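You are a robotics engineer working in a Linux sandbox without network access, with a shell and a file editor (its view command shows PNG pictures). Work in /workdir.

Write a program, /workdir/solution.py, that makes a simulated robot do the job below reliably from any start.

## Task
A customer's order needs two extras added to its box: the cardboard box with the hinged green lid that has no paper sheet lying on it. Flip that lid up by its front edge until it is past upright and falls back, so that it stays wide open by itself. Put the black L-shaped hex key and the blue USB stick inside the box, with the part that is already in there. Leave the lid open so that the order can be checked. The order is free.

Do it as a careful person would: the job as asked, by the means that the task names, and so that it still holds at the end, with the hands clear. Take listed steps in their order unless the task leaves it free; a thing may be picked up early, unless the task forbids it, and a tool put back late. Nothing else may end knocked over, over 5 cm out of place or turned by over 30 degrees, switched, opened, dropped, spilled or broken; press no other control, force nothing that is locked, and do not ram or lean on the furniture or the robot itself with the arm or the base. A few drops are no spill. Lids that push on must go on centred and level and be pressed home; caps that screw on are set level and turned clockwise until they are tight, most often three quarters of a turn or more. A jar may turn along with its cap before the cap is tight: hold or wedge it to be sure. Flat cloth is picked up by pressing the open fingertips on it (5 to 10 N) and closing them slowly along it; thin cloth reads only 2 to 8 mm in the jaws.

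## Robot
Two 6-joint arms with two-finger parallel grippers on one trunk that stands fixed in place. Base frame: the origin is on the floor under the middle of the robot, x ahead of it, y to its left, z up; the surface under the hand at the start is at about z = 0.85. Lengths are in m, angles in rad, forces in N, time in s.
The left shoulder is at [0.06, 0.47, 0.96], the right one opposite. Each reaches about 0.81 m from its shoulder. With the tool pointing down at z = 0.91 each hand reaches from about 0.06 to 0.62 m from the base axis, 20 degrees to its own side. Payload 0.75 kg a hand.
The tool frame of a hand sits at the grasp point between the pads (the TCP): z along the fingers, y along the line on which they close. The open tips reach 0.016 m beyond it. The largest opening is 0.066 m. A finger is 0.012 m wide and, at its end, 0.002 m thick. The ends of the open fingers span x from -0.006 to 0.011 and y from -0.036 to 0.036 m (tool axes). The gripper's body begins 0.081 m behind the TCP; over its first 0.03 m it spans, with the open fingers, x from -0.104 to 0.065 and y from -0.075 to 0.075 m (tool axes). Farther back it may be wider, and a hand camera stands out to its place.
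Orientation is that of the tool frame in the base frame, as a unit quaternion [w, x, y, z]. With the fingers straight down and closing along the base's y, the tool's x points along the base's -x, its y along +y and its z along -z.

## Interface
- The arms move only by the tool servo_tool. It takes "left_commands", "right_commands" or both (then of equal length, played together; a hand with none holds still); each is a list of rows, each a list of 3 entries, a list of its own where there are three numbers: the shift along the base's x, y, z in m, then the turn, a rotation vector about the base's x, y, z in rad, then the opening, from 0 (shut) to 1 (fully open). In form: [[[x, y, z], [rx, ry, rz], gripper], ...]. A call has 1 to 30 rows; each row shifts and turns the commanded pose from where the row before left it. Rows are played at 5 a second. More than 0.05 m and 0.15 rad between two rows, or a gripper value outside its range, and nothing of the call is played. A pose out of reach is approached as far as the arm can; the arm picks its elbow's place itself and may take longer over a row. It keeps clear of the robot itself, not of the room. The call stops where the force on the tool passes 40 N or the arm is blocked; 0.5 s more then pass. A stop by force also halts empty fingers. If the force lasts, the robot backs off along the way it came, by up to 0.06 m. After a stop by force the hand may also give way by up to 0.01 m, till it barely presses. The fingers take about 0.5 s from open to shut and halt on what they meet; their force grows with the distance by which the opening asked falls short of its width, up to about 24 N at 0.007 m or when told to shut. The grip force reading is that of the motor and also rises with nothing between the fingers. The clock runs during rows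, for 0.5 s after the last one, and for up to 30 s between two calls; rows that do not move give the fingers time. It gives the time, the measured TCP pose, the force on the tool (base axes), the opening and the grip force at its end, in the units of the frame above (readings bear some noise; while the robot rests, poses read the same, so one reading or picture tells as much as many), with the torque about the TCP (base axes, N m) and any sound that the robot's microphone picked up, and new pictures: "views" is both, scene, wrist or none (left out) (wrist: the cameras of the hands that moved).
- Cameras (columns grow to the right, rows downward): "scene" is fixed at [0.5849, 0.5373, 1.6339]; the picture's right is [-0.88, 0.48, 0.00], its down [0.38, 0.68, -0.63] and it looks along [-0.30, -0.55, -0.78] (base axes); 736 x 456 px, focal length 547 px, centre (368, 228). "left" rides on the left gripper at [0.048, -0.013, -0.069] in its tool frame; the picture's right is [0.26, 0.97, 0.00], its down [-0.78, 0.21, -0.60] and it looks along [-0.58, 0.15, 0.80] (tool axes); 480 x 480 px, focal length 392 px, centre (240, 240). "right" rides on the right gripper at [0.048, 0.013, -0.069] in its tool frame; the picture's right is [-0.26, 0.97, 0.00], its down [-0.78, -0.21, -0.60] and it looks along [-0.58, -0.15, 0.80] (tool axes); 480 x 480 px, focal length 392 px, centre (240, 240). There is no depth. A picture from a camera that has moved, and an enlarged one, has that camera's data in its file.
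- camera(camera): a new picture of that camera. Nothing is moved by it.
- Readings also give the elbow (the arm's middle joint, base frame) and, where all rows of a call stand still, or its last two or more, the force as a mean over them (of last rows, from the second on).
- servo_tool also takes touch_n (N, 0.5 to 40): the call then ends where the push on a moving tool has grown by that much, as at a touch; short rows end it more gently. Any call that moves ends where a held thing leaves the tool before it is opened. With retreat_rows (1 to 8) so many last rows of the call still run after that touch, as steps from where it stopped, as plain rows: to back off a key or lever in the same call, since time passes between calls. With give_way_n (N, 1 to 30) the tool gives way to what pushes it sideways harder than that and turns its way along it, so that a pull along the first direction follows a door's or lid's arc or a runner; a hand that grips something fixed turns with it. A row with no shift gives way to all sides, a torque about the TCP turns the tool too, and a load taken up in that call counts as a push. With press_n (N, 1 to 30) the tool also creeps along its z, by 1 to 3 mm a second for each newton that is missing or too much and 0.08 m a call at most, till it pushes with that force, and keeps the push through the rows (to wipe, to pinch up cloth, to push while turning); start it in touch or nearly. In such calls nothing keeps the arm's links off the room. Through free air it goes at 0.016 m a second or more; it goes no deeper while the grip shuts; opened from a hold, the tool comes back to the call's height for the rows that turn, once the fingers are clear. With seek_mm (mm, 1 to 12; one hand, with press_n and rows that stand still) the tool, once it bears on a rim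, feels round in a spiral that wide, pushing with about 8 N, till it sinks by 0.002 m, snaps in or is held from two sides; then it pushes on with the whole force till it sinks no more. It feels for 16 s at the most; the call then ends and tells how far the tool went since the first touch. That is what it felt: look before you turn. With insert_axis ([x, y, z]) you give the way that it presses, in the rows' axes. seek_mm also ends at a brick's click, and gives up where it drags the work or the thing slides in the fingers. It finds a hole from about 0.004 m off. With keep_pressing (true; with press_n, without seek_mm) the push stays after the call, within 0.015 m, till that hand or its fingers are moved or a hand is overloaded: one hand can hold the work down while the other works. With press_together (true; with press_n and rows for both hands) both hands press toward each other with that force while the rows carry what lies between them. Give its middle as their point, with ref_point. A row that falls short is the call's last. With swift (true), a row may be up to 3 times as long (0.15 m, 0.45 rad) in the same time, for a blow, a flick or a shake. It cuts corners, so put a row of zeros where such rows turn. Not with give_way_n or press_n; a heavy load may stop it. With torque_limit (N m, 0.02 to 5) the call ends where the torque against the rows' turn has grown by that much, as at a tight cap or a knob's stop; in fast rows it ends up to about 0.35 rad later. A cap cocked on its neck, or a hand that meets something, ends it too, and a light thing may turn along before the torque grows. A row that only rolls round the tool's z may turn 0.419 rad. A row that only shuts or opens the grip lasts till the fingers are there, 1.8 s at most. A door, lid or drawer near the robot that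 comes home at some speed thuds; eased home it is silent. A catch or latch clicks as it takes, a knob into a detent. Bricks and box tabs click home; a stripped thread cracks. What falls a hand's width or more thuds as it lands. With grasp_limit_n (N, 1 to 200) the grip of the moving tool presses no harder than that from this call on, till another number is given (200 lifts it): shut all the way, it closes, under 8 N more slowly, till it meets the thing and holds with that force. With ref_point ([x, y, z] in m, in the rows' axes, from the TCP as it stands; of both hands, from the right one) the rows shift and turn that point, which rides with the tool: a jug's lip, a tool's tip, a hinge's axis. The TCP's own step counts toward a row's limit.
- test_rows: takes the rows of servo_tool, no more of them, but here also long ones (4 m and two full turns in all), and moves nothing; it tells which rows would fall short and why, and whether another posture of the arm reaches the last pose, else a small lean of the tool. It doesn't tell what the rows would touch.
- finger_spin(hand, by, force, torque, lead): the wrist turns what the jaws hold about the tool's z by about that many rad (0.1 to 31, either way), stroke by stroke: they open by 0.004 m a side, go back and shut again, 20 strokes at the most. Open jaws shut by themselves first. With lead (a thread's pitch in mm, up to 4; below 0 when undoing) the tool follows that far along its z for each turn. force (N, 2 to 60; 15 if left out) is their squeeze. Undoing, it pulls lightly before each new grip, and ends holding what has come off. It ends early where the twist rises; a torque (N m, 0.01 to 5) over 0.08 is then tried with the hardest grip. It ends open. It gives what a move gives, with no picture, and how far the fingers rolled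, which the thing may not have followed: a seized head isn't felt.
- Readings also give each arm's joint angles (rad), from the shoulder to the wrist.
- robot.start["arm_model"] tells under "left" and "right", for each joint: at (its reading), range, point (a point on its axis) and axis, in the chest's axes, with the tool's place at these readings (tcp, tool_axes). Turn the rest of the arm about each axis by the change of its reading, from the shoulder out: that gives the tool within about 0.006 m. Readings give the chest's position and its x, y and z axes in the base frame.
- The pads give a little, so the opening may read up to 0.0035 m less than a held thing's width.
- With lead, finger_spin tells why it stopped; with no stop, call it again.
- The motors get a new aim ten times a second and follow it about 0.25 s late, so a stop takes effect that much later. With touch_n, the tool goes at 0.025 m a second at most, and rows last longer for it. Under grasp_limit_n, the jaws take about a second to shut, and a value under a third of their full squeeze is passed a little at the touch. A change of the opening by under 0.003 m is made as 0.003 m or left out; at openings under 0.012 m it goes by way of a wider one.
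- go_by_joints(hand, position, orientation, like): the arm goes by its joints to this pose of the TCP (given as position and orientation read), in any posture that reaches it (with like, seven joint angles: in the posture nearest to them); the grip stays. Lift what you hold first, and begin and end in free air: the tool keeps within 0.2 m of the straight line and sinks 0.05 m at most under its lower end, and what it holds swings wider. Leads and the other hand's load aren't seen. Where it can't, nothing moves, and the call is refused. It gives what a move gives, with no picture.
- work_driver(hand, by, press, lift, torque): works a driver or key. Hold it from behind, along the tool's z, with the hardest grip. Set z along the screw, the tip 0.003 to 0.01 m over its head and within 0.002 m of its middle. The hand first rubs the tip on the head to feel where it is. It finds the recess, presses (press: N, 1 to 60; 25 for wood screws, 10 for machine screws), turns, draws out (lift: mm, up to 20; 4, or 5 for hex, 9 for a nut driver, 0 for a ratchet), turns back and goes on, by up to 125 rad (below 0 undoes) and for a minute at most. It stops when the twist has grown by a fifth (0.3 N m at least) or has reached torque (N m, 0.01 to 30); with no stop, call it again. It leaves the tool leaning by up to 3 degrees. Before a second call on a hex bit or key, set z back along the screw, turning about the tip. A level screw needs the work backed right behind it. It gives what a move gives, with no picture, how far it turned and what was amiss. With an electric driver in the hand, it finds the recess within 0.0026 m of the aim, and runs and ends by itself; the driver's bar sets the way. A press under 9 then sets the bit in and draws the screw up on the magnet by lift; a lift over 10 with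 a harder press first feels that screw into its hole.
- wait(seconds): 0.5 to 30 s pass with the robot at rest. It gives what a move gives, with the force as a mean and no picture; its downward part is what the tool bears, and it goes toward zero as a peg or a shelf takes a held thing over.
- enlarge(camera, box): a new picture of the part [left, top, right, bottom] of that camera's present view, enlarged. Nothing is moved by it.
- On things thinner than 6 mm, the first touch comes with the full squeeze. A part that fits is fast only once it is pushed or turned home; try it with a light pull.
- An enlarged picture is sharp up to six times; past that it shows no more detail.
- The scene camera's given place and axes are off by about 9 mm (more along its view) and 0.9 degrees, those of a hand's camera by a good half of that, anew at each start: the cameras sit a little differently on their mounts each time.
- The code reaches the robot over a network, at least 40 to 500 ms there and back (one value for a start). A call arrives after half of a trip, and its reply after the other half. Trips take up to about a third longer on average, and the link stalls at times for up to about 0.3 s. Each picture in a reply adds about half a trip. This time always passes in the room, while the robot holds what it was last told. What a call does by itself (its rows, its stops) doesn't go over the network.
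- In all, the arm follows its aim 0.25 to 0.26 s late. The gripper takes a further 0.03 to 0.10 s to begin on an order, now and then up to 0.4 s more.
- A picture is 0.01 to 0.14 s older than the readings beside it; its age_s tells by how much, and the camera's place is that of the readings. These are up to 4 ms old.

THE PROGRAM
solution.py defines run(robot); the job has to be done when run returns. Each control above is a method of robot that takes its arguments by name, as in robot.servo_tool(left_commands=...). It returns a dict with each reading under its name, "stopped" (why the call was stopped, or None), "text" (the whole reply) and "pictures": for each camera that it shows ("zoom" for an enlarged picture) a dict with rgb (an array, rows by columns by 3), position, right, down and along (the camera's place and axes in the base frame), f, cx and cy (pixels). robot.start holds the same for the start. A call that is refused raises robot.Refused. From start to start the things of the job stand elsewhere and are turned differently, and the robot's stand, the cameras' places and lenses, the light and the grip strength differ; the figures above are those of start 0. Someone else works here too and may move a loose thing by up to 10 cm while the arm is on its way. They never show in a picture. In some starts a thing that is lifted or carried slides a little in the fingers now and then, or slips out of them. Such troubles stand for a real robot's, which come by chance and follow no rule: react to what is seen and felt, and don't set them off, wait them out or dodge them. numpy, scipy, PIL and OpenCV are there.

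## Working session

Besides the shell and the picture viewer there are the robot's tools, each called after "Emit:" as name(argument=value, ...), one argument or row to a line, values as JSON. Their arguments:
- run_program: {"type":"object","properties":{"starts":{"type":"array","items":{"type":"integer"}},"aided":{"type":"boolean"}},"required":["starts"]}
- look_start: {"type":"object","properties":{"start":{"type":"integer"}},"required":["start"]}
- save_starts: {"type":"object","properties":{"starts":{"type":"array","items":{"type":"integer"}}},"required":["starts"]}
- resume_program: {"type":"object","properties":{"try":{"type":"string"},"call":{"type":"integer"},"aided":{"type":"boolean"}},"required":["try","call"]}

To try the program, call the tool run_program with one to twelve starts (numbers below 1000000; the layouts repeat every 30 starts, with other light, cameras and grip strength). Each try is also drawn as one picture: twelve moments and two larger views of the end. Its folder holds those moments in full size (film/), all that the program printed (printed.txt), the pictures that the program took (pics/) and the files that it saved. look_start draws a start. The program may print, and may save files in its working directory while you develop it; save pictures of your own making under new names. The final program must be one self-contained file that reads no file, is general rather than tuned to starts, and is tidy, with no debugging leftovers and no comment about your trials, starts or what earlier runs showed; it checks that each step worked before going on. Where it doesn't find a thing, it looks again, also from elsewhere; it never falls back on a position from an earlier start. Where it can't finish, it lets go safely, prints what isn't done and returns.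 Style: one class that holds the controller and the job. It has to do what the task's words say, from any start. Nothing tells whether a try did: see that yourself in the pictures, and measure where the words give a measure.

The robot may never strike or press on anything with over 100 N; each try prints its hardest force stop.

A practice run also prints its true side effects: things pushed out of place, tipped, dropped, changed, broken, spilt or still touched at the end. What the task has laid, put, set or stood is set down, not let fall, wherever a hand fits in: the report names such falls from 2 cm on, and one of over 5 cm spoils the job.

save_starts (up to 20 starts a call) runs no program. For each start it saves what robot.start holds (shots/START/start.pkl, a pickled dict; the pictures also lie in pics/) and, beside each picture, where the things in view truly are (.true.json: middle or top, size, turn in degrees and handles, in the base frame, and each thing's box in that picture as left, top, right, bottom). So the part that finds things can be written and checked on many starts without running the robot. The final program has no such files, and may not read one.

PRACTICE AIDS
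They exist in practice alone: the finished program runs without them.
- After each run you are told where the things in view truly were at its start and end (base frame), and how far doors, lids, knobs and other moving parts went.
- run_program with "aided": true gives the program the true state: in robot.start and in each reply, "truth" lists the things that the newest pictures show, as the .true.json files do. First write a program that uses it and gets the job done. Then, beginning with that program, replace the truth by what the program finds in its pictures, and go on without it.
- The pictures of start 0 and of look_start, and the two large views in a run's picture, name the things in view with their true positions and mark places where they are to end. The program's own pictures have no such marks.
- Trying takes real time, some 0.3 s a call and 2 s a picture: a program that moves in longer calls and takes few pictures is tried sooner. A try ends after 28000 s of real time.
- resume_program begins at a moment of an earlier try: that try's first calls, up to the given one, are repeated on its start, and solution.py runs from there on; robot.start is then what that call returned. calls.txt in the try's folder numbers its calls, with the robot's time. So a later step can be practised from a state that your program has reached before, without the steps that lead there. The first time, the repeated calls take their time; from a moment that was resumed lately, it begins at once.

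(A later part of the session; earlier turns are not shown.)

```bash
cd /workdir; cat dev/p4.py
```

```text
    # ------------------------------------------------------------------ getting about

    def move(self, hand, tcp, tool=None, **options):
        if not self.go(hand, tcp, tool, **options):
            raise Setback(f"the {hand} arm was stopped on its way")

    def stretch(self, hand, tcp, tool):
        """By how much a pose lies beyond easy reach."""
        return np.linalg.norm(tcp - HAND * tool[:, 2] - self.arms[hand].shoulder) - REACH

    def reaching(self, hand, tcp, tool):
        """These tool axes, with the fingers leaning outward as far as it takes to reach the point."""
        axis = np.cross(tcp - self.arms[hand].shoulder, UP)
        for lean in np.radians(np.arange(0, 60, 2)):
            leaned = turn(lean * axis / np.linalg.norm(axis)) @ tool
            if self.stretch(hand, tcp, leaned) < 0:
                break
        return leaned

    def rise(self, hand, height):
        """Straight up, to at least this height above the table."""
        for _ in range(3):
            tcp, tool = self.pose(hand)
            if tcp[2] > TABLE + height - 0.012:
                return
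            tcp[2] = TABLE + height
            self.go(hand, tcp, self.reaching(hand, tcp, tool))

    def travel(self, hand, tcp, tool, **options):
        """Go to a pose with the empty hand, over everything on the table, and open it on the way."""
        if np.linalg.norm(tcp - self.pose(hand)[0]) > 0.04:
            self.rise(hand, 0.135)
        self.arms[hand].opening = 1.0
        self.move(hand, tcp, self.reaching(hand, tcp, tool), step=0.04, **options)
        if self.gap(hand) < FULL_GAP - 0.002:
            self.hold(hand, 3)

    def park(self, hand):
        """Out of the other hand's way and, once the box is known, looking at it."""
        side = SIDE[hand]
        if self.box is None:
            tcp, tool = np.array([0.25, 0.4 * side, TABLE + 0.25]), DOWN
        else:
            tcp, tool = self.box.at + [-0.05, 0.31 * side, 0.24], facing(-1.4 * side, 0.2)
        if np.linalg.norm(tcp - self.pose(hand)[0]) > 0.04:
            self.rise(hand, 0.19)
            self.travel(hand, tcp, tool)

    def take_turn(self, hand):
        self.park(OTHER[hand])
        return hand

    def nearer_hand(self, point, hand=None):
        """The hand that has the shorter way to a point; a hand that is at work stays, if it can."""
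        return min(HANDS, key=lambda one: np.linalg.norm(point - self.arms[one].shoulder) - 0.06 * (one == hand))

    def leads(self, thing):
        """Rough places of a thing: where it was last, then from the scene camera, then from the hands."""
        if thing.name in self.last_seen:
            yield self.last_seen[thing.name]
        for camera in ("scene",) + HANDS:
            for hand in HANDS:
                self.park(hand)
            yield from self.likely_places(self.look(camera), thing)
        for x, y, yaw in SURVEY:
            for hand in HANDS:
                self.park(OTHER[hand])
                self.travel(hand, np.array([x, y * SIDE[hand], TABLE + 0.25]), facing(yaw * SIDE[hand]))
                yield from self.likely_places(self.look(hand), thing)

    def likely_places(self, view, thing):
        return [place for place in self.search(view, thing)[:2] if place.score > thing.likely]

    def locate(self, thing, close_look):
        """Follow the leads until a close look, which tells its hand and the view as well, shows the thing."""
        tried = []
        for lead in self.leads(thing):
            if sum(np.linalg.norm(lead.at - point) < 0.04 for point in tried) < 2:
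                tried.append(lead.at)
                place = close_look(lead)
                if place:
                    self.last_seen[thing.name] = place
                    return place
        raise NotFound(f"the {thing.name} was not found")

    # ------------------------------------------------------------------ the lid

    def lid_hand(self, box):
        hand = "left" if box.at[1] > -0.03 else "right"
        self.park(OTHER[hand])
        return hand

    def look_at_shut_box(self, lead):
        hand = self.lid_hand(lead)
        for offset in ([-0.07, 0, 0.19], [-0.1, 0.02, 0.21], [-0.04, -0.02, 0.22]):
            self.travel(hand, self.placed(lead, offset), facing(lead.yaw, 0.09))
            box = self.spot(self.look(hand), SHUT_BOX, lead.at)
            if box and not box.hidden and np.linalg.norm(box.at - lead.at) < 0.05:
                self.arms[hand].tilt = box.tilt
                return box
            lead = box or lead
        return None

    def lid_tool(self, hand, box):
        """Tool axes that lean toward the box enough to reach all along the lid's way."""
        for pitch in np.radians([35, 42, 50, 58]):
            tool = facing(box.yaw, pitch)
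            if self.stretch(hand, self.placed(box, [0.02, 0, BOX_Z + 0.11]), tool) < 0:
                break
        return tool

    def lift_lid(self, box, attempt):
        """Draw the fingertips up the front wall, so that they take the lid's front edge along."""
        hand = box.view.hand
        tool = self.lid_tool(hand, box)
        self.move(hand, self.placed(box, [-0.1, 0, 0.135]), tool, within=0.006)
        box = self.fit(self.look(hand), SHUT_BOX, box)
        if box.score < SHUT_BOX.sure:
            raise Setback("the box is no longer where it was")
        self.move(hand, self.placed(box, [-0.092, 0, 0.085]), tool, within=0.006)
        close = self.fit(self.look(hand), SHUT_BOX, box)
        if close.score < 0.3:
            raise Setback("the box is no longer where it was")
        if close.score > SHUT_BOX.sure and np.linalg.norm(close.at - box.at) < 0.012:
            box = close
        self.arms[hand].tilt = box.tilt
        hook = turn(box.tilt) @ tool @ HOOK

        def hook_at(x, z):
            return self.placed(box, [x, 0, z]) - hook, tool

        # The box gives way a little, and keeps the lid's edge against the fingertips.
        bite, creep = 0.005 + 0.001 * attempt, 0.012 + 0.002 * attempt
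        self.move(hand, *hook_at(-BOX_X - 0.012, BOX_Z - 0.02), within=0.003)
        path = [hook_at(-BOX_X - 0.012 + t * (0.01 + bite), BOX_Z - 0.02 + 0.008 * t) for t in np.linspace(0.2, 1, 5)]
        for angle in np.radians(np.arange(-4, LIFT + 1, 2)):
            path.append(hook_at(BOX_X + bite + creep * angle - LID * np.cos(angle), BOX_Z + (LID - 0.002) * np.sin(angle)))
        self.follow(hand, path)
        box.at = self.placed(box, [bite + 0.7 * creep, 0, 0])
        self.box = self.last_seen[OPEN_BOX.name] = self.last_seen[SHUT_BOX.name] = box
        edge = self.pose(hand)[0]
        self.move(hand, edge + about_z(box.yaw) @ [-0.018, 0, 0.01], tool)
        self.move(hand, edge + about_z(box.yaw) @ [-0.06, 0, 0.0], tool)

    def swing_lid(self, end):
        """Go in under the raised front edge and carry the lid over, until it lies back."""
        box, hand = self.box, self.box.view.hand
        tool = self.lid_tool(hand, box)

        def tip_at(angle, radius):
            point = self.placed(box, [BOX_X - radius * np.cos(angle), 0, BOX_Z + radius * np.sin(angle)])
            axes = self.reaching(hand, point + 0.012 * UP, tool)
            return point - turn(self.arms[hand].tilt) @ axes @ HOOK, axes

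        if self.local(box, self.pose(hand)[0])[0] > -0.03 or abs(self.local(box, self.pose(hand)[0])[1]) > 0.03:
            self.travel(hand, self.placed(box, [-0.12, 0, 0.19]), tool)
        self.move(hand, *tip_at(np.radians(18), 0.14))
        self.follow(hand, [tip_at(np.radians(20), 0.115), tip_at(np.radians(23), 0.1)]
                    + [tip_at(angle, 0.082) for angle in np.radians(np.arange(end, 29, -6)[::-1])])
        tcp, axes = self.pose(hand)
        tcp = tcp + about_z(box.yaw) @ [-0.04, 0, 0.075]
        self.move(hand, tcp, self.reaching(hand, tcp, axes))

    def look_into_box(self, hand, lead):
        """Look at the box from the hand's side; the place that this gives tells the lid's angle too."""
        self.park(OTHER[hand])
        side, found = SIDE[hand], None
        for x, y, z in ((0.005, 0.12, 0.19), (-0.015, 0.15, 0.22), (0.025, 0.11, 0.23), (-0.02, 0.2, 0.25)):
            self.rise(hand, 0.19)
            self.travel(hand, lead.at * [1, 1, 0] + about_z(lead.yaw) @ [x, y * side, TABLE + z],
                        facing(lead.yaw - side * np.pi / 2))
            box = self.spot(self.look(hand), OPEN_BOX, lead.at)
            if box and not box.hidden and np.linalg.norm((box.at - lead.at)[:2]) < 0.045:
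                found, self.arms[hand].tilt = box, box.tilt
                box.lid = self.lid_angle(box)
                if box.lid is not None:
                    break
            lead = box or lead
        return found

    def open_box(self, hand):
        """See with this hand that the lid lies wide open, after opening it if it does not."""
        why, shut, end = "the lid did not stay open", self.box is None, SWING
        for attempt in range(8):
            try:
                if self.box is not None and not shut:
                    self.box = self.locate(OPEN_BOX, partial(self.look_into_box, hand))
                    if (self.box.lid or 0) >= WIDE_OPEN:
                        return
                    shut = self.box.lid == 0
                    if not shut:
                        self.box = self.locate(OPEN_BOX, partial(self.look_into_box, self.lid_hand(self.box)))
                        end = min(end + 3, 164)
                if shut:
                    self.lift_lid(self.locate(SHUT_BOX, self.look_at_shut_box), attempt)
                    shut = False
                self.swing_lid(end)
            except NotFound as setback:
                why = str(setback)
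                if self.box is None:
                    break
                if not shut:
                    self.swing_lid(end)
                shut = not shut
            except Setback as setback:
                why = str(setback)
        raise Unfinished(why)

    # ------------------------------------------------------------------ the extras

    def clearance(self, tcp, tool, gap):
        """How far the fingers and the gripper's body keep from the box and its open lid."""
        back = np.linspace(0, 0.09, 6)
        fingers = [[x, side * (gap / 2 + 0.002 + 0.3 * h), 0.016 - h]
                   for h in back for x in (0.01 + 0.2 * h, -0.3 * h) for side in (-1, 1)]
        body = [[x, y, -0.081] for x in np.linspace(-0.104, 0.065, 6) for y in np.linspace(-0.075, 0.075, 5)]
        points = self.local(self.box, np.array(fingers + body) @ tool.T + tcp)
        blocks = (([-BOX_X, -BOX_Y, 0], [BOX_X, BOX_Y, BOX_Z]),
                  ([BOX_X, -BOX_Y, 0], [BOX_X + 0.085, BOX_Y, BOX_Z + 0.022]),
                  ([BOX_X + 0.085, -BOX_Y, 0], [BOX_X + LID, BOX_Y, BOX_Z + 0.045]))
        return min(np.maximum(low - points, points - high).max(axis=1).min() for low, high in blocks)

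    def choose_grasp(self, hand, thing, place, attempt=0):
        """The most upright grasp that is in reach and clear of the box: how far along, the yaw, the axes."""
        options = []
        for along, flip in product(thing.grips, (0, np.pi)):
            point = self.placed(place, [along, 0, 0]) * [1, 1, 0] + TABLE * UP
            yaw = (place.yaw + flip + np.pi) % (2 * np.pi) - np.pi
            if not -2.35 < SIDE[hand] * yaw < 1.75:
                continue
            for pitch, roll in product((0, 0.14, -0.14, 0.28, -0.28, 0.45, -0.45, 0.62, -0.62),
                                       (0, 0.1, -0.1, 0.2, -0.2, 0.35, -0.35, 0.5, -0.5)):
                tool = about_z(yaw) @ turn([roll, -pitch, 0]) @ DOWN
                tcp = point - tool @ TIP
                cost = (abs(pitch) + 2 * abs(roll) + 0.05 * abs(yaw + 0.8 * SIDE[hand])
                        + 15 * abs(along - thing.grips[attempt // 2 % 3])
                        + 60 * max(self.stretch(hand, tcp + 0.025 * UP, tool), 0))
                if cost < min([option[0] for option in options], default=np.inf):
                    cost += 40 * max(0.006 - self.clearance(tcp, tool, thing.opening), 0)
                    options.append((cost, along, yaw, tool))
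        return min(options, key=lambda option: option[0])[1:]

    def look_at_extra(self, thing, hand, lead):
        hand = self.nearer_hand(lead.at, hand)
        self.park(OTHER[hand])
        place = None
        for height, back in ((0.135, 0.035), (0.2, 0.05), (0.135, 0.035)):
            yaw = self.choose_grasp(hand, thing, lead)[1]
            self.travel(hand, lead.at * [1, 1, 0] + about_z(yaw) @ [-back, 0, TABLE + height], facing(yaw))
            found = self.spot(self.look(hand), thing, lead.at)
            if found and not found.hidden and height < 0.15 and np.linalg.norm((found.at - lead.at)[:2]) < 0.04:
                return found
            if not found and not place and height > 0.15:
                break
            lead, place = found or lead, found or place
        return place

    def holds(self, hand, thing):
        return thing.held[0] < self.gap(hand) < thing.held[1] and self.arms[hand].opening == 0

    def touch_down(self, hand):
        """Feel the way down until the hand or what it holds rests lightly."""
        self.hold(hand, 6, press_n=2, insert_axis=[0, 0, -1])

    def pick(self, hand, thing, place, attempt):
        """Take the thing off the table; gives how it is held."""
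        along, yaw, axes = self.choose_grasp(hand, thing, place, attempt)
        tool = turn(-self.arms[hand].tilt) @ axes
        lowest = max((axes @ [x, y, 0.016])[2] * -1 for x in (0, 0.01) for y in (-thing.opening / 2, thing.opening / 2))

        def tips_at(height):
            return self.placed(place, [along, 0, 0]) - (axes @ TIP) * [1, 1, 0] + (lowest + height) * UP

        self.arms[hand].opening = thing.opening / FULL_GAP
        self.move(hand, tips_at(0.11), self.reaching(hand, tips_at(0.11), tool))
        self.move(hand, tips_at(0.028), tool, within=0.004, step=0.02)
        close = self.fit(self.look(hand), thing, place)
        if close.score < 0.4 or np.linalg.norm(close.at - place.at) > 0.02:
            raise Setback(f"the {thing.name} is no longer where it was")
        place = close
        self.move(hand, tips_at(0.014), tool, within=0.003, step=0.007)
        self.move(hand, tips_at(0.003), tool, step=0.006)
        self.touch_down(hand)
        self.hold(hand, 4, gap=0)
        tcp, tool = self.pose(hand)
        if not self.holds(hand, thing):
            raise Setback(f"the fingers missed the {thing.name}")
        return SimpleNamespace(tcp=tcp, tool=tool, place=place, along=along, height=tcp[2] - place.at[2])

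    def choose_berth(self, hand, thing, grasp):
        """The pose that lays the thing on the part in the box, along the box's length."""
        place, options = grasp.place, []
        middle = (place.edges.min(axis=(0, 1)) + place.edges.max(axis=(0, 1))) / 2
        berth = self.placed(self.box, [thing.berth[0], SIDE[hand] * thing.berth[1], PART_TOP])
        for heading in (np.pi / 2, -np.pi / 2):
            spin = about_z(self.box.yaw + heading - place.yaw)
            yaw = self.lean_and_yaw(spin @ grasp.tool)[2]
            if -2.35 < SIDE[hand] * yaw < 2.1:
                origin = berth - about_z(self.box.yaw + heading) @ [-0.5 * middle[0], middle[1], 0]
                tcp = origin + spin @ (grasp.tcp - place.at)
                tool = self.reaching(hand, tcp + 0.01 * UP, spin @ grasp.tool)
                lean = np.linalg.norm(angle_axis(tool @ (spin @ grasp.tool).T))
                options.append((lean + 0.05 * abs(yaw - self.lean_and_yaw(grasp.tool)[2]), lean, tcp, tool, spin))
        _, lean, tcp, tool, spin = min(options, key=lambda option: option[0])
        return tcp + (spin @ grasp.tool - tool) @ TIP + np.sin(lean) * 0.035 * UP, tool

    def carry(self, hand, thing, tcp, tool, **options):
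        moved = self.go(hand, tcp, self.reaching(hand, tcp, tool), **options)
        if not self.holds(hand, thing):
            raise Setback(f"the {thing.name} slipped out of the fingers")
        if not moved:
            raise Setback(f"the {hand} arm was stopped on its way")

    def watch_box(self, hand):
        """The box as the other hand sees it from where it waits, or None."""
        return self.spot(self.look(OTHER[hand]), OPEN_BOX, self.box.at, 0.15)

    def put_in_box(self, hand, thing, grasp, watched):
        """Carry the thing low over the side wall and lay it down; watched is the box as it stood before."""
        berth, tool = self.choose_berth(hand, thing, grasp)
        above = (BOX_Z - PART_TOP + 0.018) * UP
        start = self.local(self.box, grasp.tcp)
        height = berth[2] + above[2] + 0.045 * (start[0] > BOX_X and abs(start[1]) < BOX_Y + 0.03)
        beside = self.placed(self.box, [0, np.sign(start[1]) * (BOX_Y + 0.06), 0])
        self.carry(hand, thing, np.r_[grasp.tcp[:2], height], grasp.tool, step=0.015)
        self.carry(hand, thing, np.r_[beside[:2], height + 0.003], tool)
        self.carry(hand, thing, np.r_[berth[:2], height], tool)
        now = watched and self.watch_box(hand)
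        if now and np.linalg.norm((now.at - watched.at)[:2]) > 0.02:
            self.box.at, self.box.yaw = self.box.at + (now.at - watched.at) * [1, 1, 0], self.box.yaw + now.yaw - watched.yaw
            berth, tool = self.choose_berth(hand, thing, grasp)
            self.carry(hand, thing, np.r_[self.pose(hand)[0][:2], height + 0.045], tool)
            self.carry(hand, thing, np.r_[berth[:2], height + 0.045], tool)
        self.carry(hand, thing, berth + above, tool, within=0.005)
        self.carry(hand, thing, berth + 0.011 * UP, tool, within=0.005, step=0.012)
        self.touch_down(hand)
        if not -0.024 < self.pose(hand)[0][2] - berth[2] < 0.016:
            raise Setback(f"the {thing.name} did not come to rest on the part in the box")
        self.let_go(hand)

    def put_back(self, hand, grasp):
        """Lay a thing that is still held where it was taken."""
        self.rise(hand, 0.135)
        for height in (0.12, 0.012):
            tcp = grasp.tcp + height * UP
            self.go(hand, tcp, self.reaching(hand, tcp, grasp.tool), step=0.02)
        self.touch_down(hand)

    def let_go(self, hand):
        self.hold(hand, 3, gap=self.gap(hand) + 0.011)
        tcp, tool = self.pose(hand)
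        self.go(hand, tcp + 0.03 * UP, self.reaching(hand, tcp + 0.03 * UP, tool), step=0.01)
        self.rise(hand, 0.135)

    def fetch(self, thing, place, attempt, watched):
        """One try at taking the thing to the box. It ends with the hand empty and raised."""
        hand, grasp = place.view.hand, None
        try:
            grasp = self.pick(hand, thing, place, attempt)
            self.put_in_box(hand, thing, grasp, watched)
        except Setback:
            if grasp and self.holds(hand, thing):
                self.put_back(hand, grasp)
            elif grasp:
                place.at = np.r_[self.pose(hand)[0][:2], TABLE]
            self.let_go(hand)
            raise

    def shows_inside(self, thing):
        """Whether the latest look into the box shows the thing in it."""
        view = SimpleNamespace(**{**vars(self.box.view), "tilt": self.box.tilt})
        if thing is KEY:
            places = self.search(view, KEY_ARM, self.box.at, (0.037, 0.016), self.box.at[2] + PART_TOP)
            return bool(places) and places[0].score > KEY_ARM.likely
        opening = np.meshgrid(np.arange(-BOX_X, BOX_X, 0.002), np.arange(-BOX_Y, BOX_Y, 0.002), [BOX_Z])
        blue = self.sample(view.image, self.pixels(view, self.placed(self.box, np.stack(opening, axis=-1)[:, :, 0])))
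        return np.sum(blue[..., BLUE] > 0.2) * 0.002 ** 2 > 1.2e-4

    def pack(self, thing):
        """Put the thing into the box, and see it there."""
        why, tried = f"the {thing.name} does not show in the box", False
        lead = next(self.leads(thing), self.box)
        self.last_seen.update({} if lead is self.box else {thing.name: lead})
        hand = self.nearer_hand(lead.at)
        for attempt in range(8):
            self.open_box(hand)
            if tried and self.shows_inside(thing):
                return
            try:
                watched = self.watch_box(hand)
                place = self.locate(thing, partial(self.look_at_extra, thing, hand))
                if place.view.hand == hand:
                    tried = True
                    self.fetch(thing, place, attempt, watched)
                hand = place.view.hand
            except NotFound as setback:
                raise Unfinished(f"{setback} on the table and does not show in the box") from None
            except Setback as setback:
                why = str(setback)
        raise Unfinished(why)

    # ------------------------------------------------------------------ the job

    def steps(self):
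        """The steps of the job, each with what it stands for."""
        yield "opening the lid", partial(self.open_box, "left")
        for thing in (KEY, STICK):
            if self.box is not None and getattr(self.box, "lid", None):
                yield f"putting the {thing.name} into the box", partial(self.pack, thing)
            else:
                print(f"Not done: putting the {thing.name} into the box, which is not open.")
        for hand in HANDS:
            yield f"taking the {hand} hand away", partial(self.park, hand)

    def run(self):
        for hand in HANDS:
            self.look(hand)
        for name, step in self.steps():
            try:
                step()
            except (Setback, Unfinished, self.robot.Refused) as trouble:
                print(f"Not done: {name}: {trouble}.")


def run(robot):
    Job(robot).run()
```

```bash
cd /workdir; cat dev/dbg.py dev/rec.py dev/common.py; ls runs/014_start2 runs/014_start2/pics | head -60; cut -c1-220 runs/014_start2/dbg.txt | sed -n 1,130p
```

```text
# ---- development only
_JobBase = Job
class Job(_JobBase):
    LOG = []
    def say(s, *a):
        s.LOG.append(f"[{len(s.robot.log)-1} {s.state['clock']:.0f}s] " + ' '.join(str(x) for x in a))
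    def tr(s):
        T = s.robot.truth; o = ''
        if 'large stock box' in T: o += f" box{np.round(np.array(T['large stock box']['centre'][:2])*1e3)} lid {T['large stock box lid']['now']}"
        for n in ('hex key', 'usb stick'):
            if n in T: o += f" {n[:3]}{np.round(np.array(T[n]['centre'])*1e3)}t{T[n].get('tilt')}"
        return o
def _fmt(x):
    if isinstance(x, SimpleNamespace):
        if hasattr(x, 'name'): return x.name
        if hasattr(x, 'image'): return 'view'
        if hasattr(x, 'at'): return f"<{x.at*1e3} yaw {np.degrees(x.yaw):.0f} tilt {np.degrees(x.tilt[:2])} s {x.score:.2f} h {getattr(x,'hidden','-')}>"
        return 'ns'
    if isinstance(x, np.ndarray): return str(x*1e3) if x.ndim == 1 else 'R' + str(np.degrees(Job.lean_and_yaw(x)))
    if isinstance(x, (tuple, list)): return '(' + ', '.join(_fmt(y) for y in x) + ')'
    if callable(x): return ''
    if isinstance(x, float): return f'{x:.3f}'
    return str(x)
def _wrap(name):
    f = getattr(_JobBase, name)
    def g(s, *a, **k):
        if name in _ENTER: s.say('>', name, _fmt(a))
        try: r = f(s, *a, **k)
        except Setback as e: s.say('!', name, e, s.tr()); raise
        extra = ''
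        if name in ('touch_down', 'let_go', 'hold', 'carry', 'pick'):
            h = a[0]; extra = f"tcp {s.pose(h)[0]*1e3} gap {s.gap(h)*1e3:.1f} F {np.array(s.state[h+'_ft_force'])}"
        if name == 'play':
            if not r: s.say('STOP', s.state['stopped'], np.array(s.state[a[0]+'_ft_force']))
            return r
        if name == 'fit' and s.quiet: return r
        s.say(name, _fmt(a) if name not in _ENTER else '', '->', _fmt(r), extra, s.tr() if name in _ENTER else '')
        return r
    setattr(Job, name, g)
Job.quiet = False
_ENTER = ('lift_lid', 'swing_lid', 'pick', 'put_in_box', 'pack', 'open_box', 'locate', 'put_back')
for _n in _ENTER + ('fit', 'spot', 'lid_angle', 'likely_places', 'choose_grasp', 'choose_berth', 'touch_down', 'let_go', 'hold', 'carry', 'play', 'shows_inside', 'watch_box'):
    if hasattr(_JobBase, _n): _wrap(_n)
def run(robot):
    np.set_printoptions(precision=1, suppress=True, linewidth=200)
    rb = Recorder(robot)
    try: Job(rb).run()
    finally:
        rb.save(); open('dbg.txt', 'w').write('\n'.join(Job.LOG) + '\n')


class Recorder:
    """Development only: keeps every reply."""
    def __init__(s, robot):
        s._r = robot; s.start = robot.start; s.Refused = robot.Refused; s.log = []; s.truth = {}; s.tag = ''
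        s.keep('start', {}, robot.start)
    def keep(s, name, args, r):
        import cv2
        for t in r.get('truth') or []: s.truth[t['name']] = t
        d = {k: v for k, v in r.items() if k not in ('pictures', 'truth')}
        d['truth'] = {k: v for k, v in s.truth.items() if 'box' in k or 'block' in k or k in ('hex key', 'usb stick')}
        d['pictures'] = {c: dict(p, rgb=cv2.imencode('.png', p['rgb'])[1]) for c, p in (r.get('pictures') or {}).items()}
        s.log.append((name, args, d, s.tag))
    def __getattr__(s, name):
        def call(**k):
            r = getattr(s._r, name)(**k); s.keep(name, k, r); return r
        return call
    def save(s):
        import pickle
        pickle.dump(s.log, open('log.pkl', 'wb'))
import pickle, json, numpy as np, cv2
def load(s):
    return pickle.load(open(f'/workdir/shots/{s}/start.pkl','rb'))
def truth(s):
    T={}
    for c in ('scene','left','right'):
        for t in json.load(open(f'/workdir/shots/{s}/pics/000_{c}.true.json'))['things']:
            T.setdefault(t['name'],t)
    return T
def save(p,rgb): cv2.imwrite(p,cv2.cvtColor(rgb,cv2.COLOR_RGB2BGR))
def sheet(ims,cols):
    h=max(i.shape[0] for i in ims); w=max(i.shape[1] for i in ims)
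    rows=(len(ims)+cols-1)//cols
    S=np.zeros((rows*h,cols*w,3),np.uint8)
    for k,i in enumerate(ims):
        S[k//cols*h:k//cols*h+i.shape[0],k%cols*w:k%cols*w+i.shape[1]]=i
    return S
def label(im,t):
    im=np.ascontiguousarray(im).copy()
    cv2.putText(im,str(t),(4,18),cv2.FONT_HERSHEY_SIMPLEX,0.6,(255,0,255),2); return im
def log(run):
    L=pickle.load(open(f'/workdir/runs/{run}/log.pkl','rb'))
    for e in L:
        for p in e[2]['pictures'].values(): p['rgb']=cv2.imdecode(p['rgb'],1)
    return L
runs/014_start2:
calls.txt
dbg.txt
film
film.png
log.pkl
pics
printed.txt
solution.py

runs/014_start2/pics:
000_left.json
000_left.png
000_right.json
000_right.png
000_scene.json
000_scene.png
001_left.json
001_left.png
002_right.json
002_right.png
005_scene.json
005_scene.png
007_left.json
007_left.png
010_left.json
010_left.png
012_left.json
012_left.png
027_left.json
027_left.png
029_scene.json
029_scene.png
031_left.json
031_left.png
032_right.json
032_right.png
035_left.json
035_left.png
038_left.json
038_left.png
051_left.json
051_left.png
052_right.json
052_right.png
054_left.json
054_left.png
058_left.json
058_left.png
070_left.json
070_left.png
072_right.json
072_right.png
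074_left.json
074_left.png
078_left.json
078_left.png
093_left.json
093_left.png
094_right.json
[2 0s] > open_box (left)
[2 0s] > locate (box with the green lid, )
[5 5s] likely_places (view, box with the green lid) -> (<[306.  52. 850.] yaw 0 tilt [0. 0.] s 0.99 h ->, <[282.  96. 850.] yaw -42 tilt [0. 0.] s 0.35 h ->)  
[7 8s] fit (view, box with the green lid, <[310.  44. 850.] yaw -6 tilt [0. 0.] s 0.75 h ->) -> <[314.8  50.4 850.4] yaw -2 tilt [-1.6  1.4] s 0.91 h 0>  
[7 8s] fit (view, box with the green lid, <[322. 100. 850.] yaw -12 tilt [0. 0.] s 0.59 h ->) -> <[317.9 111.6 853. ] yaw -3 tilt [0.2 0.7] s 0.23 h 0>  
[7 8s] fit (view, box with the green lid, <[334. 152. 850.] yaw -6 tilt [0. 0.] s 0.49 h ->) -> <[320.1 158.  854.8] yaw -4 tilt [0.8 0.8] s 0.32 h 1>  
[7 8s] fit (view, box with the green lid, <[290. -24. 850.] yaw -30 tilt [0. 0.] s 0.46 h ->) -> <[287.6 -22.4 854.9] yaw -28 tilt [1.3 0.3] s 0.19 h 1>  
[7 8s] spot (view, box with the green lid, [306.  52. 850.]) -> <[314.8  50.4 850.4] yaw -2 tilt [-1.6  1.4] s 0.91 h 0>  
[7 8s] locate  -> <[314.8  50.4 850.4] yaw -2 tilt [-1.6  1.4] s 0.91 h 0>   box[310.  50.] lid -0.0 hex[350. 205. 852.]t0 usb[ 273. -176.  854.]t0
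[7 8s] > lift_lid (<[314.8  50.4 850.4] yaw -2 tilt [-1.6  1.4] s 0.91 h 0>, 0)
[9 10s] fit (view, box with the green lid, <[314.8  50.4 850.4] yaw -2 tilt [-1.6  1.4] s 0.91 h 0>) -> <[315.3  47.4 853.1] yaw -2 tilt [-1.5  2.3] s 0.90 h 0>  
[11 12s] fit (view, box with the green lid, <[315.3  47.4 853.1] yaw -2 tilt [-1.5  2.3] s 0.90 h 0>) -> <[315.   47.1 853. ] yaw -3 tilt [-1.5  2.6] s 0.75 h 1>  
[16 24s] lift_lid  -> None   box[323.  49.] lid 61.7 hex[350. 205. 852.]t0 usb[ 273. -176.  854.]t0
[16 24s] > swing_lid (156)
[19 32s] swing_lid  -> None   box[323.  49.] lid 162.8 hex[350. 205. 852.]t0 usb[ 273. -176.  854.]t0
[19 32s] > locate (open box, )
[22 39s] fit (view, open box, <[319.4  58.5 850. ] yaw -8 tilt [-1.5  2.6] s 0.83 h ->) -> <[321.3  51.6 844.5] yaw -4 tilt [-1.6  0.7] s 0.91 h 0>  
[22 39s] spot (view, open box, [328.4  46.5 853. ]) -> <[321.3  51.6 844.5] yaw -4 tilt [-1.6  0.7] s 0.91 h 0>  
[22 39s] lid_angle (<[321.3  51.6 844.5] yaw -4 tilt [-1.6  0.7] s 0.91 h 0>) -> 160.000  
[22 39s] locate  -> <[321.3  51.6 844.5] yaw -4 tilt [-1.6  0.7] s 0.91 h 0>   box[323.  49.] lid 162.8 hex[350. 205. 852.]t0 usb[ 273. -176.  854.]t0
[22 39s] open_box  -> None   box[323.  49.] lid 162.8 hex[350. 205. 852.]t0 usb[ 273. -176.  854.]t0
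[22 39s] > pack (hex key)
[24 41s] likely_places (view, hex key) -> (<[358. 198. 850.] yaw 12 tilt [0. 0.] s 0.97 h ->)  
[24 41s] > open_box (left)
[24 41s] > locate (open box, )
[26 43s] fit (view, open box, <[324.3  54.6 850. ] yaw -4 tilt [-1.6  0.7] s 0.92 h ->) -> <[322.8  51.1 844.2] yaw -4 tilt [-1.6  0.3] s 0.92 h 0>  
[26 43s] spot (view, open box, [321.3  51.6 844.5]) -> <[322.8  51.1 844.2] yaw -4 tilt [-1.6  0.3] s 0.92 h 0>  
[26 43s] lid_angle (<[322.8  51.1 844.2] yaw -4 tilt [-1.6  0.3] s 0.92 h 0>) -> 160.000  
[26 43s] locate  -> <[322.8  51.1 844.2] yaw -4 tilt [-1.6  0.3] s 0.92 h 0>   box[323.  49.] lid 162.8 hex[350. 205. 852.]t0 usb[ 273. -176.  854.]t0
[26 43s] open_box  -> None   box[323.  49.] lid 162.8 hex[350. 205. 852.]t0 usb[ 273. -176.  854.]t0
[27 43s] fit (view, open box, <[316.8  27.1 850. ] yaw -4 tilt [0. 0.] s 0.96 h ->) -> <[323.6  50.3 842.9] yaw -2 tilt [ 0.9 -1.2] s 0.95 h 0>  
[27 43s] fit (view, open box, <[310.8 -29.9 850. ] yaw -4 tilt [0. 0.] s 0.68 h ->) -> <[319.  -12.3 853.1] yaw -3 tilt [ 2.5 -0.9] s 0.26 h 0>  
[27 43s] fit (view, open box, <[319.8 117.1 850. ] yaw -4 tilt [0. 0.] s 0.63 h ->) -> <[329.2 120.5 831.9] yaw -1 tilt [-1.7 -2.3] s 0.56 h 0>  
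[27 43s] spot (view, open box, [322.8  51.1 844.2], 0.150) -> <[323.6  50.3 842.9] yaw -2 tilt [ 0.9 -1.2] s 0.95 h 0>  
[27 43s] watch_box (left) -> <[323.6  50.3 842.9] yaw -2 tilt [ 0.9 -1.2] s 0.95 h 0>  
[27 43s] > locate (hex key, )
[27 43s] choose_grasp (left, hex key, <[358. 198. 850.] yaw 12 tilt [0. 0.] s 0.97 h ->) -> (0.000, 0.209, R[ 0. -0. 12.])  
[29 48s] fit (view, hex key, <[366. 194. 850.] yaw 12 tilt [-1.6  0.3] s 0.99 h ->) -> <[366.9 193.5 849.8] yaw 12 tilt [-2.3  0.2] s 0.94 h 0>  
[29 48s] spot (view, hex key, [358. 198. 850.]) -> <[366.9 193.5 849.8] yaw 12 tilt [-2.3  0.2] s 0.94 h 0>  
[29 48s] locate  -> <[366.9 193.5 849.8] yaw 12 tilt [-2.3  0.2] s 0.94 h 0>   box[323.  49.] lid 162.8 hex[350. 205. 852.]t0 usb[ 273. -176.  854.]t0
[29 48s] > pick (left, hex key, <[366.9 193.5 849.8] yaw 12 tilt [-2.3  0.2] s 0.94 h 0>, 0)
[29 48s] choose_grasp (left, hex key, <[366.9 193.5 849.8] yaw 12 tilt [-2.3  0.2] s 0.94 h 0>, 0) -> (0.000, 0.207, R[ 0.  -0.  11.9])  
[32 51s] fit (view, hex key, <[366.9 193.5 849.8] yaw 12 tilt [-2.3  0.2] s 0.94 h 0>) -> <[361.4 193.5 853.8] yaw 11 tilt [-3.3  0.1] s 0.76 h 2>  
[35 56s] hold (left, 6) -> True tcp [364.3 194.3 869.3] gap 23.8 F [ 3.1 -0.6  5.9] 
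[35 56s] touch_down (left) -> None tcp [364.3 194.3 869.3] gap 23.8 F [ 3.1 -0.6  5.9] 
[36 57s] hold (left, 4) -> True tcp [364.6 194.2 870. ] gap 0.0 F [ 2.  -0.1  8.9] 
[36 57s] ! pick the fingers missed the hex key  box[323.  49.] lid 162.8 hex[350. 201. 852.]t0 usb[ 273. -176.  854.]t0
[37 59s] hold (left, 3) -> True tcp [364.7 194.3 870. ] gap 10.9 F [-3.4  3.6  6.1] 
[39 61s] let_go (left) -> None tcp [362.7 196.2 985. ] gap 10.9 F [-2.   1.6 -8.9] 
[39 61s] > open_box (left)
[39 61s] > locate (open box, )
[42 66s] fit (view, open box, <[319.8  57.1 850. ] yaw 0 tilt [-1.6  0.3] s 0.85 h ->) -> <[322.5  51.4 844.1] yaw -4 tilt [-1.6  0.2] s 0.92 h 0>  
[42 66s] spot (view, open box, [322.8  51.1 844.2]) -> <[322.5  51.4 844.1] yaw -4 tilt [-1.6  0.2] s 0.92 h 0>  
[42 66s] lid_angle (<[322.5  51.4 844.1] yaw -4 tilt [-1.6  0.2] s 0.92 h 0>) -> 160.000  
[42 66s] locate  -> <[322.5  51.4 844.1] yaw -4 tilt [-1.6  0.2] s 0.92 h 0>   box[323.  49.] lid 162.8 hex[351. 197. 852.]t0 usb[ 273. -176.  854.]t0
[42 66s] open_box  -> None   box[323.  49.] lid 162.8 hex[351. 197. 852.]t0 usb[ 273. -176.  854.]t0
[42 66s] shows_inside (hex key) -> False  
[43 66s] fit (view, open box, <[316.5  27.4 850. ] yaw -4 tilt [0. 0.] s 0.97 h ->) -> <[324.9  49.8 842.4] yaw -2 tilt [ 0.8 -1.5] s 0.95 h 0>  
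[43 66s] fit (view, open box, <[310.5 -29.6 850. ] yaw -4 tilt [0. 0.] s 0.68 h ->) -> <[317.3  -8.5 852. ] yaw -4 tilt [ 3.1 -0.3] s 0.26 h 0>  
[43 66s] fit (view, open box, <[316.5 114.4 850. ] yaw 0 tilt [0. 0.] s 0.64 h ->) -> <[331.6 120.9 831. ] yaw 0 tilt [-1.9 -3.2] s 0.56 h 0>  
[43 66s] spot (view, open box, [322.5  51.4 844.1], 0.150) -> <[324.9  49.8 842.4] yaw -2 tilt [ 0.8 -1.5] s 0.95 h 0>  
[43 66s] watch_box (left) -> <[324.9  49.8 842.4] yaw -2 tilt [ 0.8 -1.5] s 0.95 h 0>  
[43 66s] > locate (hex key, )
[43 66s] choose_grasp (left, hex key, <[366.9 193.5 849.8] yaw 12 tilt [-2.3  0.2] s 0.94 h 0>) -> (0.000, 0.207, R[ 0.  -0.  11.9])  
[45 71s] fit (view, hex key, <[368.9 189.5 850. ] yaw 20 tilt [-1.6  0.2] s 0.99 h ->) -> <[368.7 186.9 849.8] yaw 15 tilt [-2.2  0. ] s 0.94 h 0>  
[45 71s] spot (view, hex key, [366.9 193.5 849.8]) -> <[368.7 186.9 849.8] yaw 15 tilt [-2.2  0. ] s 0.94 h 0>  
[45 71s] locate  -> <[368.7 186.9 849.8] yaw 15 tilt [-2.2  0. ] s 0.94 h 0>   box[323.  49.] lid 162.8 hex[351. 197. 852.]t0 usb[ 273. -176.  854.]t0
[45 71s] > pick (left, hex key, <[368.7 186.9 849.8] yaw 15 tilt [-2.2  0. ] s 0.94 h 0>, 1)
[45 71s] choose_grasp (left, hex key, <[368.7 186.9 849.8] yaw 15 tilt [-2.2  0. ] s 0.94 h 0>, 1) -> (0.000, 0.270, R[ 0.  -0.  15.5])  
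[48 74s] fit (view, hex key, <[368.7 186.9 849.8] yaw 15 tilt [-2.2  0. ] s 0.94 h 0>) -> <[362.7 185.9 854.8] yaw 15 tilt [-3.2 -0.2] s 0.74 h 2>  
[51 79s] hold (left, 6) -> True tcp [366.1 187.1 871.4] gap 23.8 F [ 2.  -1.8  6.4] 
[51 79s] touch_down (left) -> None tcp [366.1 187.1 871.4] gap 23.8 F [ 2.  -1.8  6.4] 
[52 81s] hold (left, 4) -> True tcp [366.3 186.4 870.2] gap 0.0 F [ 3.  -2.5  5.4] 
[52 81s] ! pick the fingers missed the hex key  box[323.  49.] lid 162.8 hex[351. 197. 852.]t0 usb[ 273. -176.  854.]t0
[53 82s] hold (left, 3) -> True tcp [365.8 186.4 870. ] gap 10.9 F [-3.7  5.6  2.5] 
[55 85s] let_go (left) -> None tcp [362.2 188.6 985.5] gap 10.9 F [-2.3  0.9 -8.3] 
[55 85s] > open_box (left)
[55 85s] > locate (open box, )
[58 90s] fit (view, open box, <[319.5  57.4 850. ] yaw 0 tilt [-1.6  0.2] s 0.85 h ->) -> <[322.3  51.2 843.4] yaw -4 tilt [-1.5  0.3] s 0.92 h 0>  
[58 90s] spot (view, open box, [322.5  51.4 844.1]) -> <[322.3  51.2 843.4] yaw -4 tilt [-1.5  0.3] s 0.92 h 0>  
[58 90s] lid_angle (<[322.3  51.2 843.4] yaw -4 tilt [-1.5  0.3] s 0.92 h 0>) -> 160.000  
[58 90s] locate  -> <[322.3  51.2 843.4] yaw -4 tilt [-1.5  0.3] s 0.92 h 0>   box[323.  49.] lid 162.8 hex[348. 202. 852.]t0 usb[ 273. -176.  854.]t0
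[58 90s] open_box  -> None   box[323.  49.] lid 162.8 hex[348. 202. 852.]t0 usb[ 273. -176.  854.]t0
[58 90s] shows_inside (hex key) -> False  
[59 90s] fit (view, open box, <[316.3  27.2 850. ] yaw -4 tilt [0. 0.] s 0.96 h ->) -> <[323.8  50.7 842.3] yaw -2 tilt [ 0.9 -1.2] s 0.95 h 0>  
[59 90s] fit (view, open box, <[310.3 -29.8 850. ] yaw -4 tilt [0. 0.] s 0.67 h ->) -> <[317.4  -8.4 851.4] yaw -3 tilt [ 3.  -0.3] s 0.27 h 0>  
[59 90s] fit (view, open box, <[319.3 114.2 850. ] yaw 0 tilt [0. 0.] s 0.64 h ->) -> <[329.9 121.5 830.6] yaw -0 tilt [-1.8 -2.6] s 0.56 h 0>  
[59 90s] spot (view, open box, [322.3  51.2 843.4], 0.150) -> <[323.8  50.7 842.3] yaw -2 tilt [ 0.9 -1.2] s 0.95 h 0>  
[59 90s] watch_box (left) -> <[323.8  50.7 842.3] yaw -2 tilt [ 0.9 -1.2] s 0.95 h 0>  
[59 90s] > locate (hex key, )
[59 90s] choose_grasp (left, hex key, <[368.7 186.9 849.8] yaw 15 tilt [-2.2  0. ] s 0.94 h 0>) -> (0.000, 0.270, R[ 0.  -0.  15.5])  
[61 95s] fit (view, hex key, <[364.7 190.9 850. ] yaw 12 tilt [-1.5  0.3] s 0.99 h ->) -> <[366.1 191.6 849.2] yaw 13 tilt [-2.4  0.2] s 0.94 h 0>  
[61 95s] fit (view, hex key, <[394.7 230.9 850. ] yaw 272 tilt [-1.5  0.3] s 0.62 h ->) -> <[393.3 232.3 848.7] yaw 280 tilt [-2.9  0.3] s 0.31 h 1>  
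[61 95s] spot (view, hex key, [368.7 186.9 849.8]) -> <[366.1 191.6 849.2] yaw 13 tilt [-2.4  0.2] s 0.94 h 0>  
[61 95s] locate  -> <[366.1 191.6 849.2] yaw 13 tilt [-2.4  0.2] s 0.94 h 0>   box[323.  49.] lid 162.8 hex[348. 202. 852.]t0 usb[ 273. -176.  854.]t0
[61 95s] > pick (left, hex key, <[366.1 191.6 849.2] yaw 13 tilt [-2.4  0.2] s 0.94 h 0>, 2)
[61 95s] choose_grasp (left, hex key, <[366.1 191.6 849.2] yaw 13 tilt [-2.4  0.2] s 0.94 h 0>, 2) -> (-0.015, 0.235, R[ 0.  -0.  13.5])  
[64 98s] fit (view, hex key, <[366.1 191.6 849.2] yaw 13 tilt [-2.4  0.2] s 0.94 h 0>) -> <[358.1 189.6 856.3] yaw 13 tilt [-3.5  0.2] s 0.78 h 2>  
[69 105s] hold (left, 6) -> True tcp [349.1 186.9 871.9] gap 24.2 F [-0.3 -0.2  5.9] 
[69 105s] touch_down (left) -> None tcp [349.1 186.9 871.9] gap 24.2 F [-0.3 -0.2  5.9] 
[70 106s] hold (left, 4) -> True tcp [349.6 187.8 870.9] gap 0.0 F [-1.3  2.2  5.4] 
[70 106s] ! pick the fingers missed the hex key  box[323.  49.] lid 162.8 hex[348. 202. 852.]t0 usb[ 273. -176.  854.]t0
[71 108s] hold (left, 3) -> True tcp [348.8 187.2 870.9] gap 10.9 F [-2.   1.2  3.4] 
[73 110s] let_go (left) -> None tcp [345.  191.  985.6] gap 10.9 F [-2.   0.8 -8.7] 
[73 110s] > open_box (left)
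[73 110s] > locate (open box, )
[76 115s] fit (view, open box, <[325.3  54.2 850. ] yaw -4 tilt [-1.5  0.3] s 0.91 h ->) -> <[323.   50.9 843.8] yaw -4 tilt [-1.7  0.1] s 0.92 h 0>  
[76 115s] fit (view, open box, <[298.3  99.2 850. ] yaw 40 tilt [-1.5  0.3] s 0.55 h ->) -> <[302.   93.1 847.3] yaw 40 tilt [-1.6  0.7] s 0.04 h 0>  
[76 115s] spot (view, open box, [322.3  51.2 843.4]) -> <[323.   50.9 843.8] yaw -4 tilt [-1.7  0.1] s 0.92 h 0>  
[76 115s] lid_angle (<[323.   50.9 843.8] yaw -4 tilt [-1.7  0.1] s 0.92 h 0>) -> 160.000  
[76 115s] locate  -> <[323.   50.9 843.8] yaw -4 tilt [-1.7  0.1] s 0.92 h 0>   box[323.  49.] lid 162.8 hex[348. 202. 852.]t0 usb[ 273. -176.  854.]t0
[76 115s] open_box  -> None   box[323.  49.] lid 162.8 hex[348. 202. 852.]t0 usb[ 273. -176.  854.]t0
[76 115s] shows_inside (hex key) -> False  
[77 115s] fit (view, open box, <[314.   29.9 850. ] yaw -4 tilt [0. 0.] s 0.86 h ->) -> <[324.7  50.2 841.9] yaw -2 tilt [ 0.7 -1.5] s 0.95 h 0>  
[77 115s] fit (view, open box, <[314.  -30.1 850. ] yaw -4 tilt [0. 0.] s 0.68 h ->) -> <[318.2 -10.9 853.8] yaw -3 tilt [ 2.9 -0.6] s 0.27 h 0>  
[77 115s] fit (view, open box, <[317.  116.9 850. ] yaw 0 tilt [0. 0.] s 0.64 h ->) -> <[330.1 121.7 831.3] yaw -0 tilt [-1.8 -2.7] s 0.56 h 0>  
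[77 115s] spot (view, open box, [323.   50.9 843.8], 0.150) -> <[324.7  50.2 841.9] yaw -2 tilt [ 0.7 -1.5] s 0.95 h 0>  
[77 115s] watch_box (left) -> <[324.7  50.2 841.9] yaw -2 tilt [ 0.7 -1.5] s 0.95 h 0>  
[77 115s] > locate (hex key, )
[77 115s] choose_grasp (left, hex key, <[366.1 191.6 849.2] yaw 13 tilt [-2.4  0.2] s 0.94 h 0>) -> (0.000, 0.235, R[ 0.  -0.  13.5])  
[79 121s] fit (view, hex key, <[366.1 193.6 850. ] yaw 16 tilt [-1.7  0.1] s 0.99 h ->) -> <[366.3 191.4 850.3] yaw 14 tilt [-2.3 -0.1] s 0.95 h 0>  
[79 121s] spot (view, hex key, [366.1 191.6 849.2]) -> <[366.3 191.4 850.3] yaw 14 tilt [-2.3 -0.1] s 0.95 h 0>  
[79 121s] locate  -> <[366.3 191.4 850.3] yaw 14 tilt [-2.3 -0.1] s 0.95 h 0>   box[323.  49.] lid 162.8 hex[348. 202. 852.]t0 usb[ 273. -176.  854.]t0
[79 121s] > pick (left, hex key, <[366.3 191.4 850.3] yaw 14 tilt [-2.3 -0.1] s 0.95 h 0>, 3)
[79 121s] choose_grasp (left, hex key, <[366.3 191.4 850.3] yaw 14 tilt [-2.3 -0.1] s 0.95 h 0>, 3) -> (-0.015, 0.245, R[ 0. -0. 14.])  
[82 124s] fit (view, hex key, <[366.3 191.4 850.3] yaw 14 tilt [-2.3 -0.1] s 0.95 h 0>) -> <[358.8 189.7 855.7] yaw 13 tilt [-3.4 -0. ] s 0.76 h 2>  
[86 129s] hold (left, 6) -> True tcp [348.8 186.6 872.2] gap 24.2 F [ 1.6 -3.   5.3] 
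[86 129s] touch_down (left) -> None tcp [348.8 186.6 872.2] gap 24.2 F [ 1.6 -3.   5.3] 
[87 131s] hold (left, 4) -> True tcp [348.8 186.7 870.5] gap 0.0 F [ 5.1 -3.4  5.6] 
[87 131s] ! pick the fingers missed the hex key  box[323.  49.] lid 162.8 hex[348. 202. 852.]t0 usb[ 273. -176.  854.]t0
```

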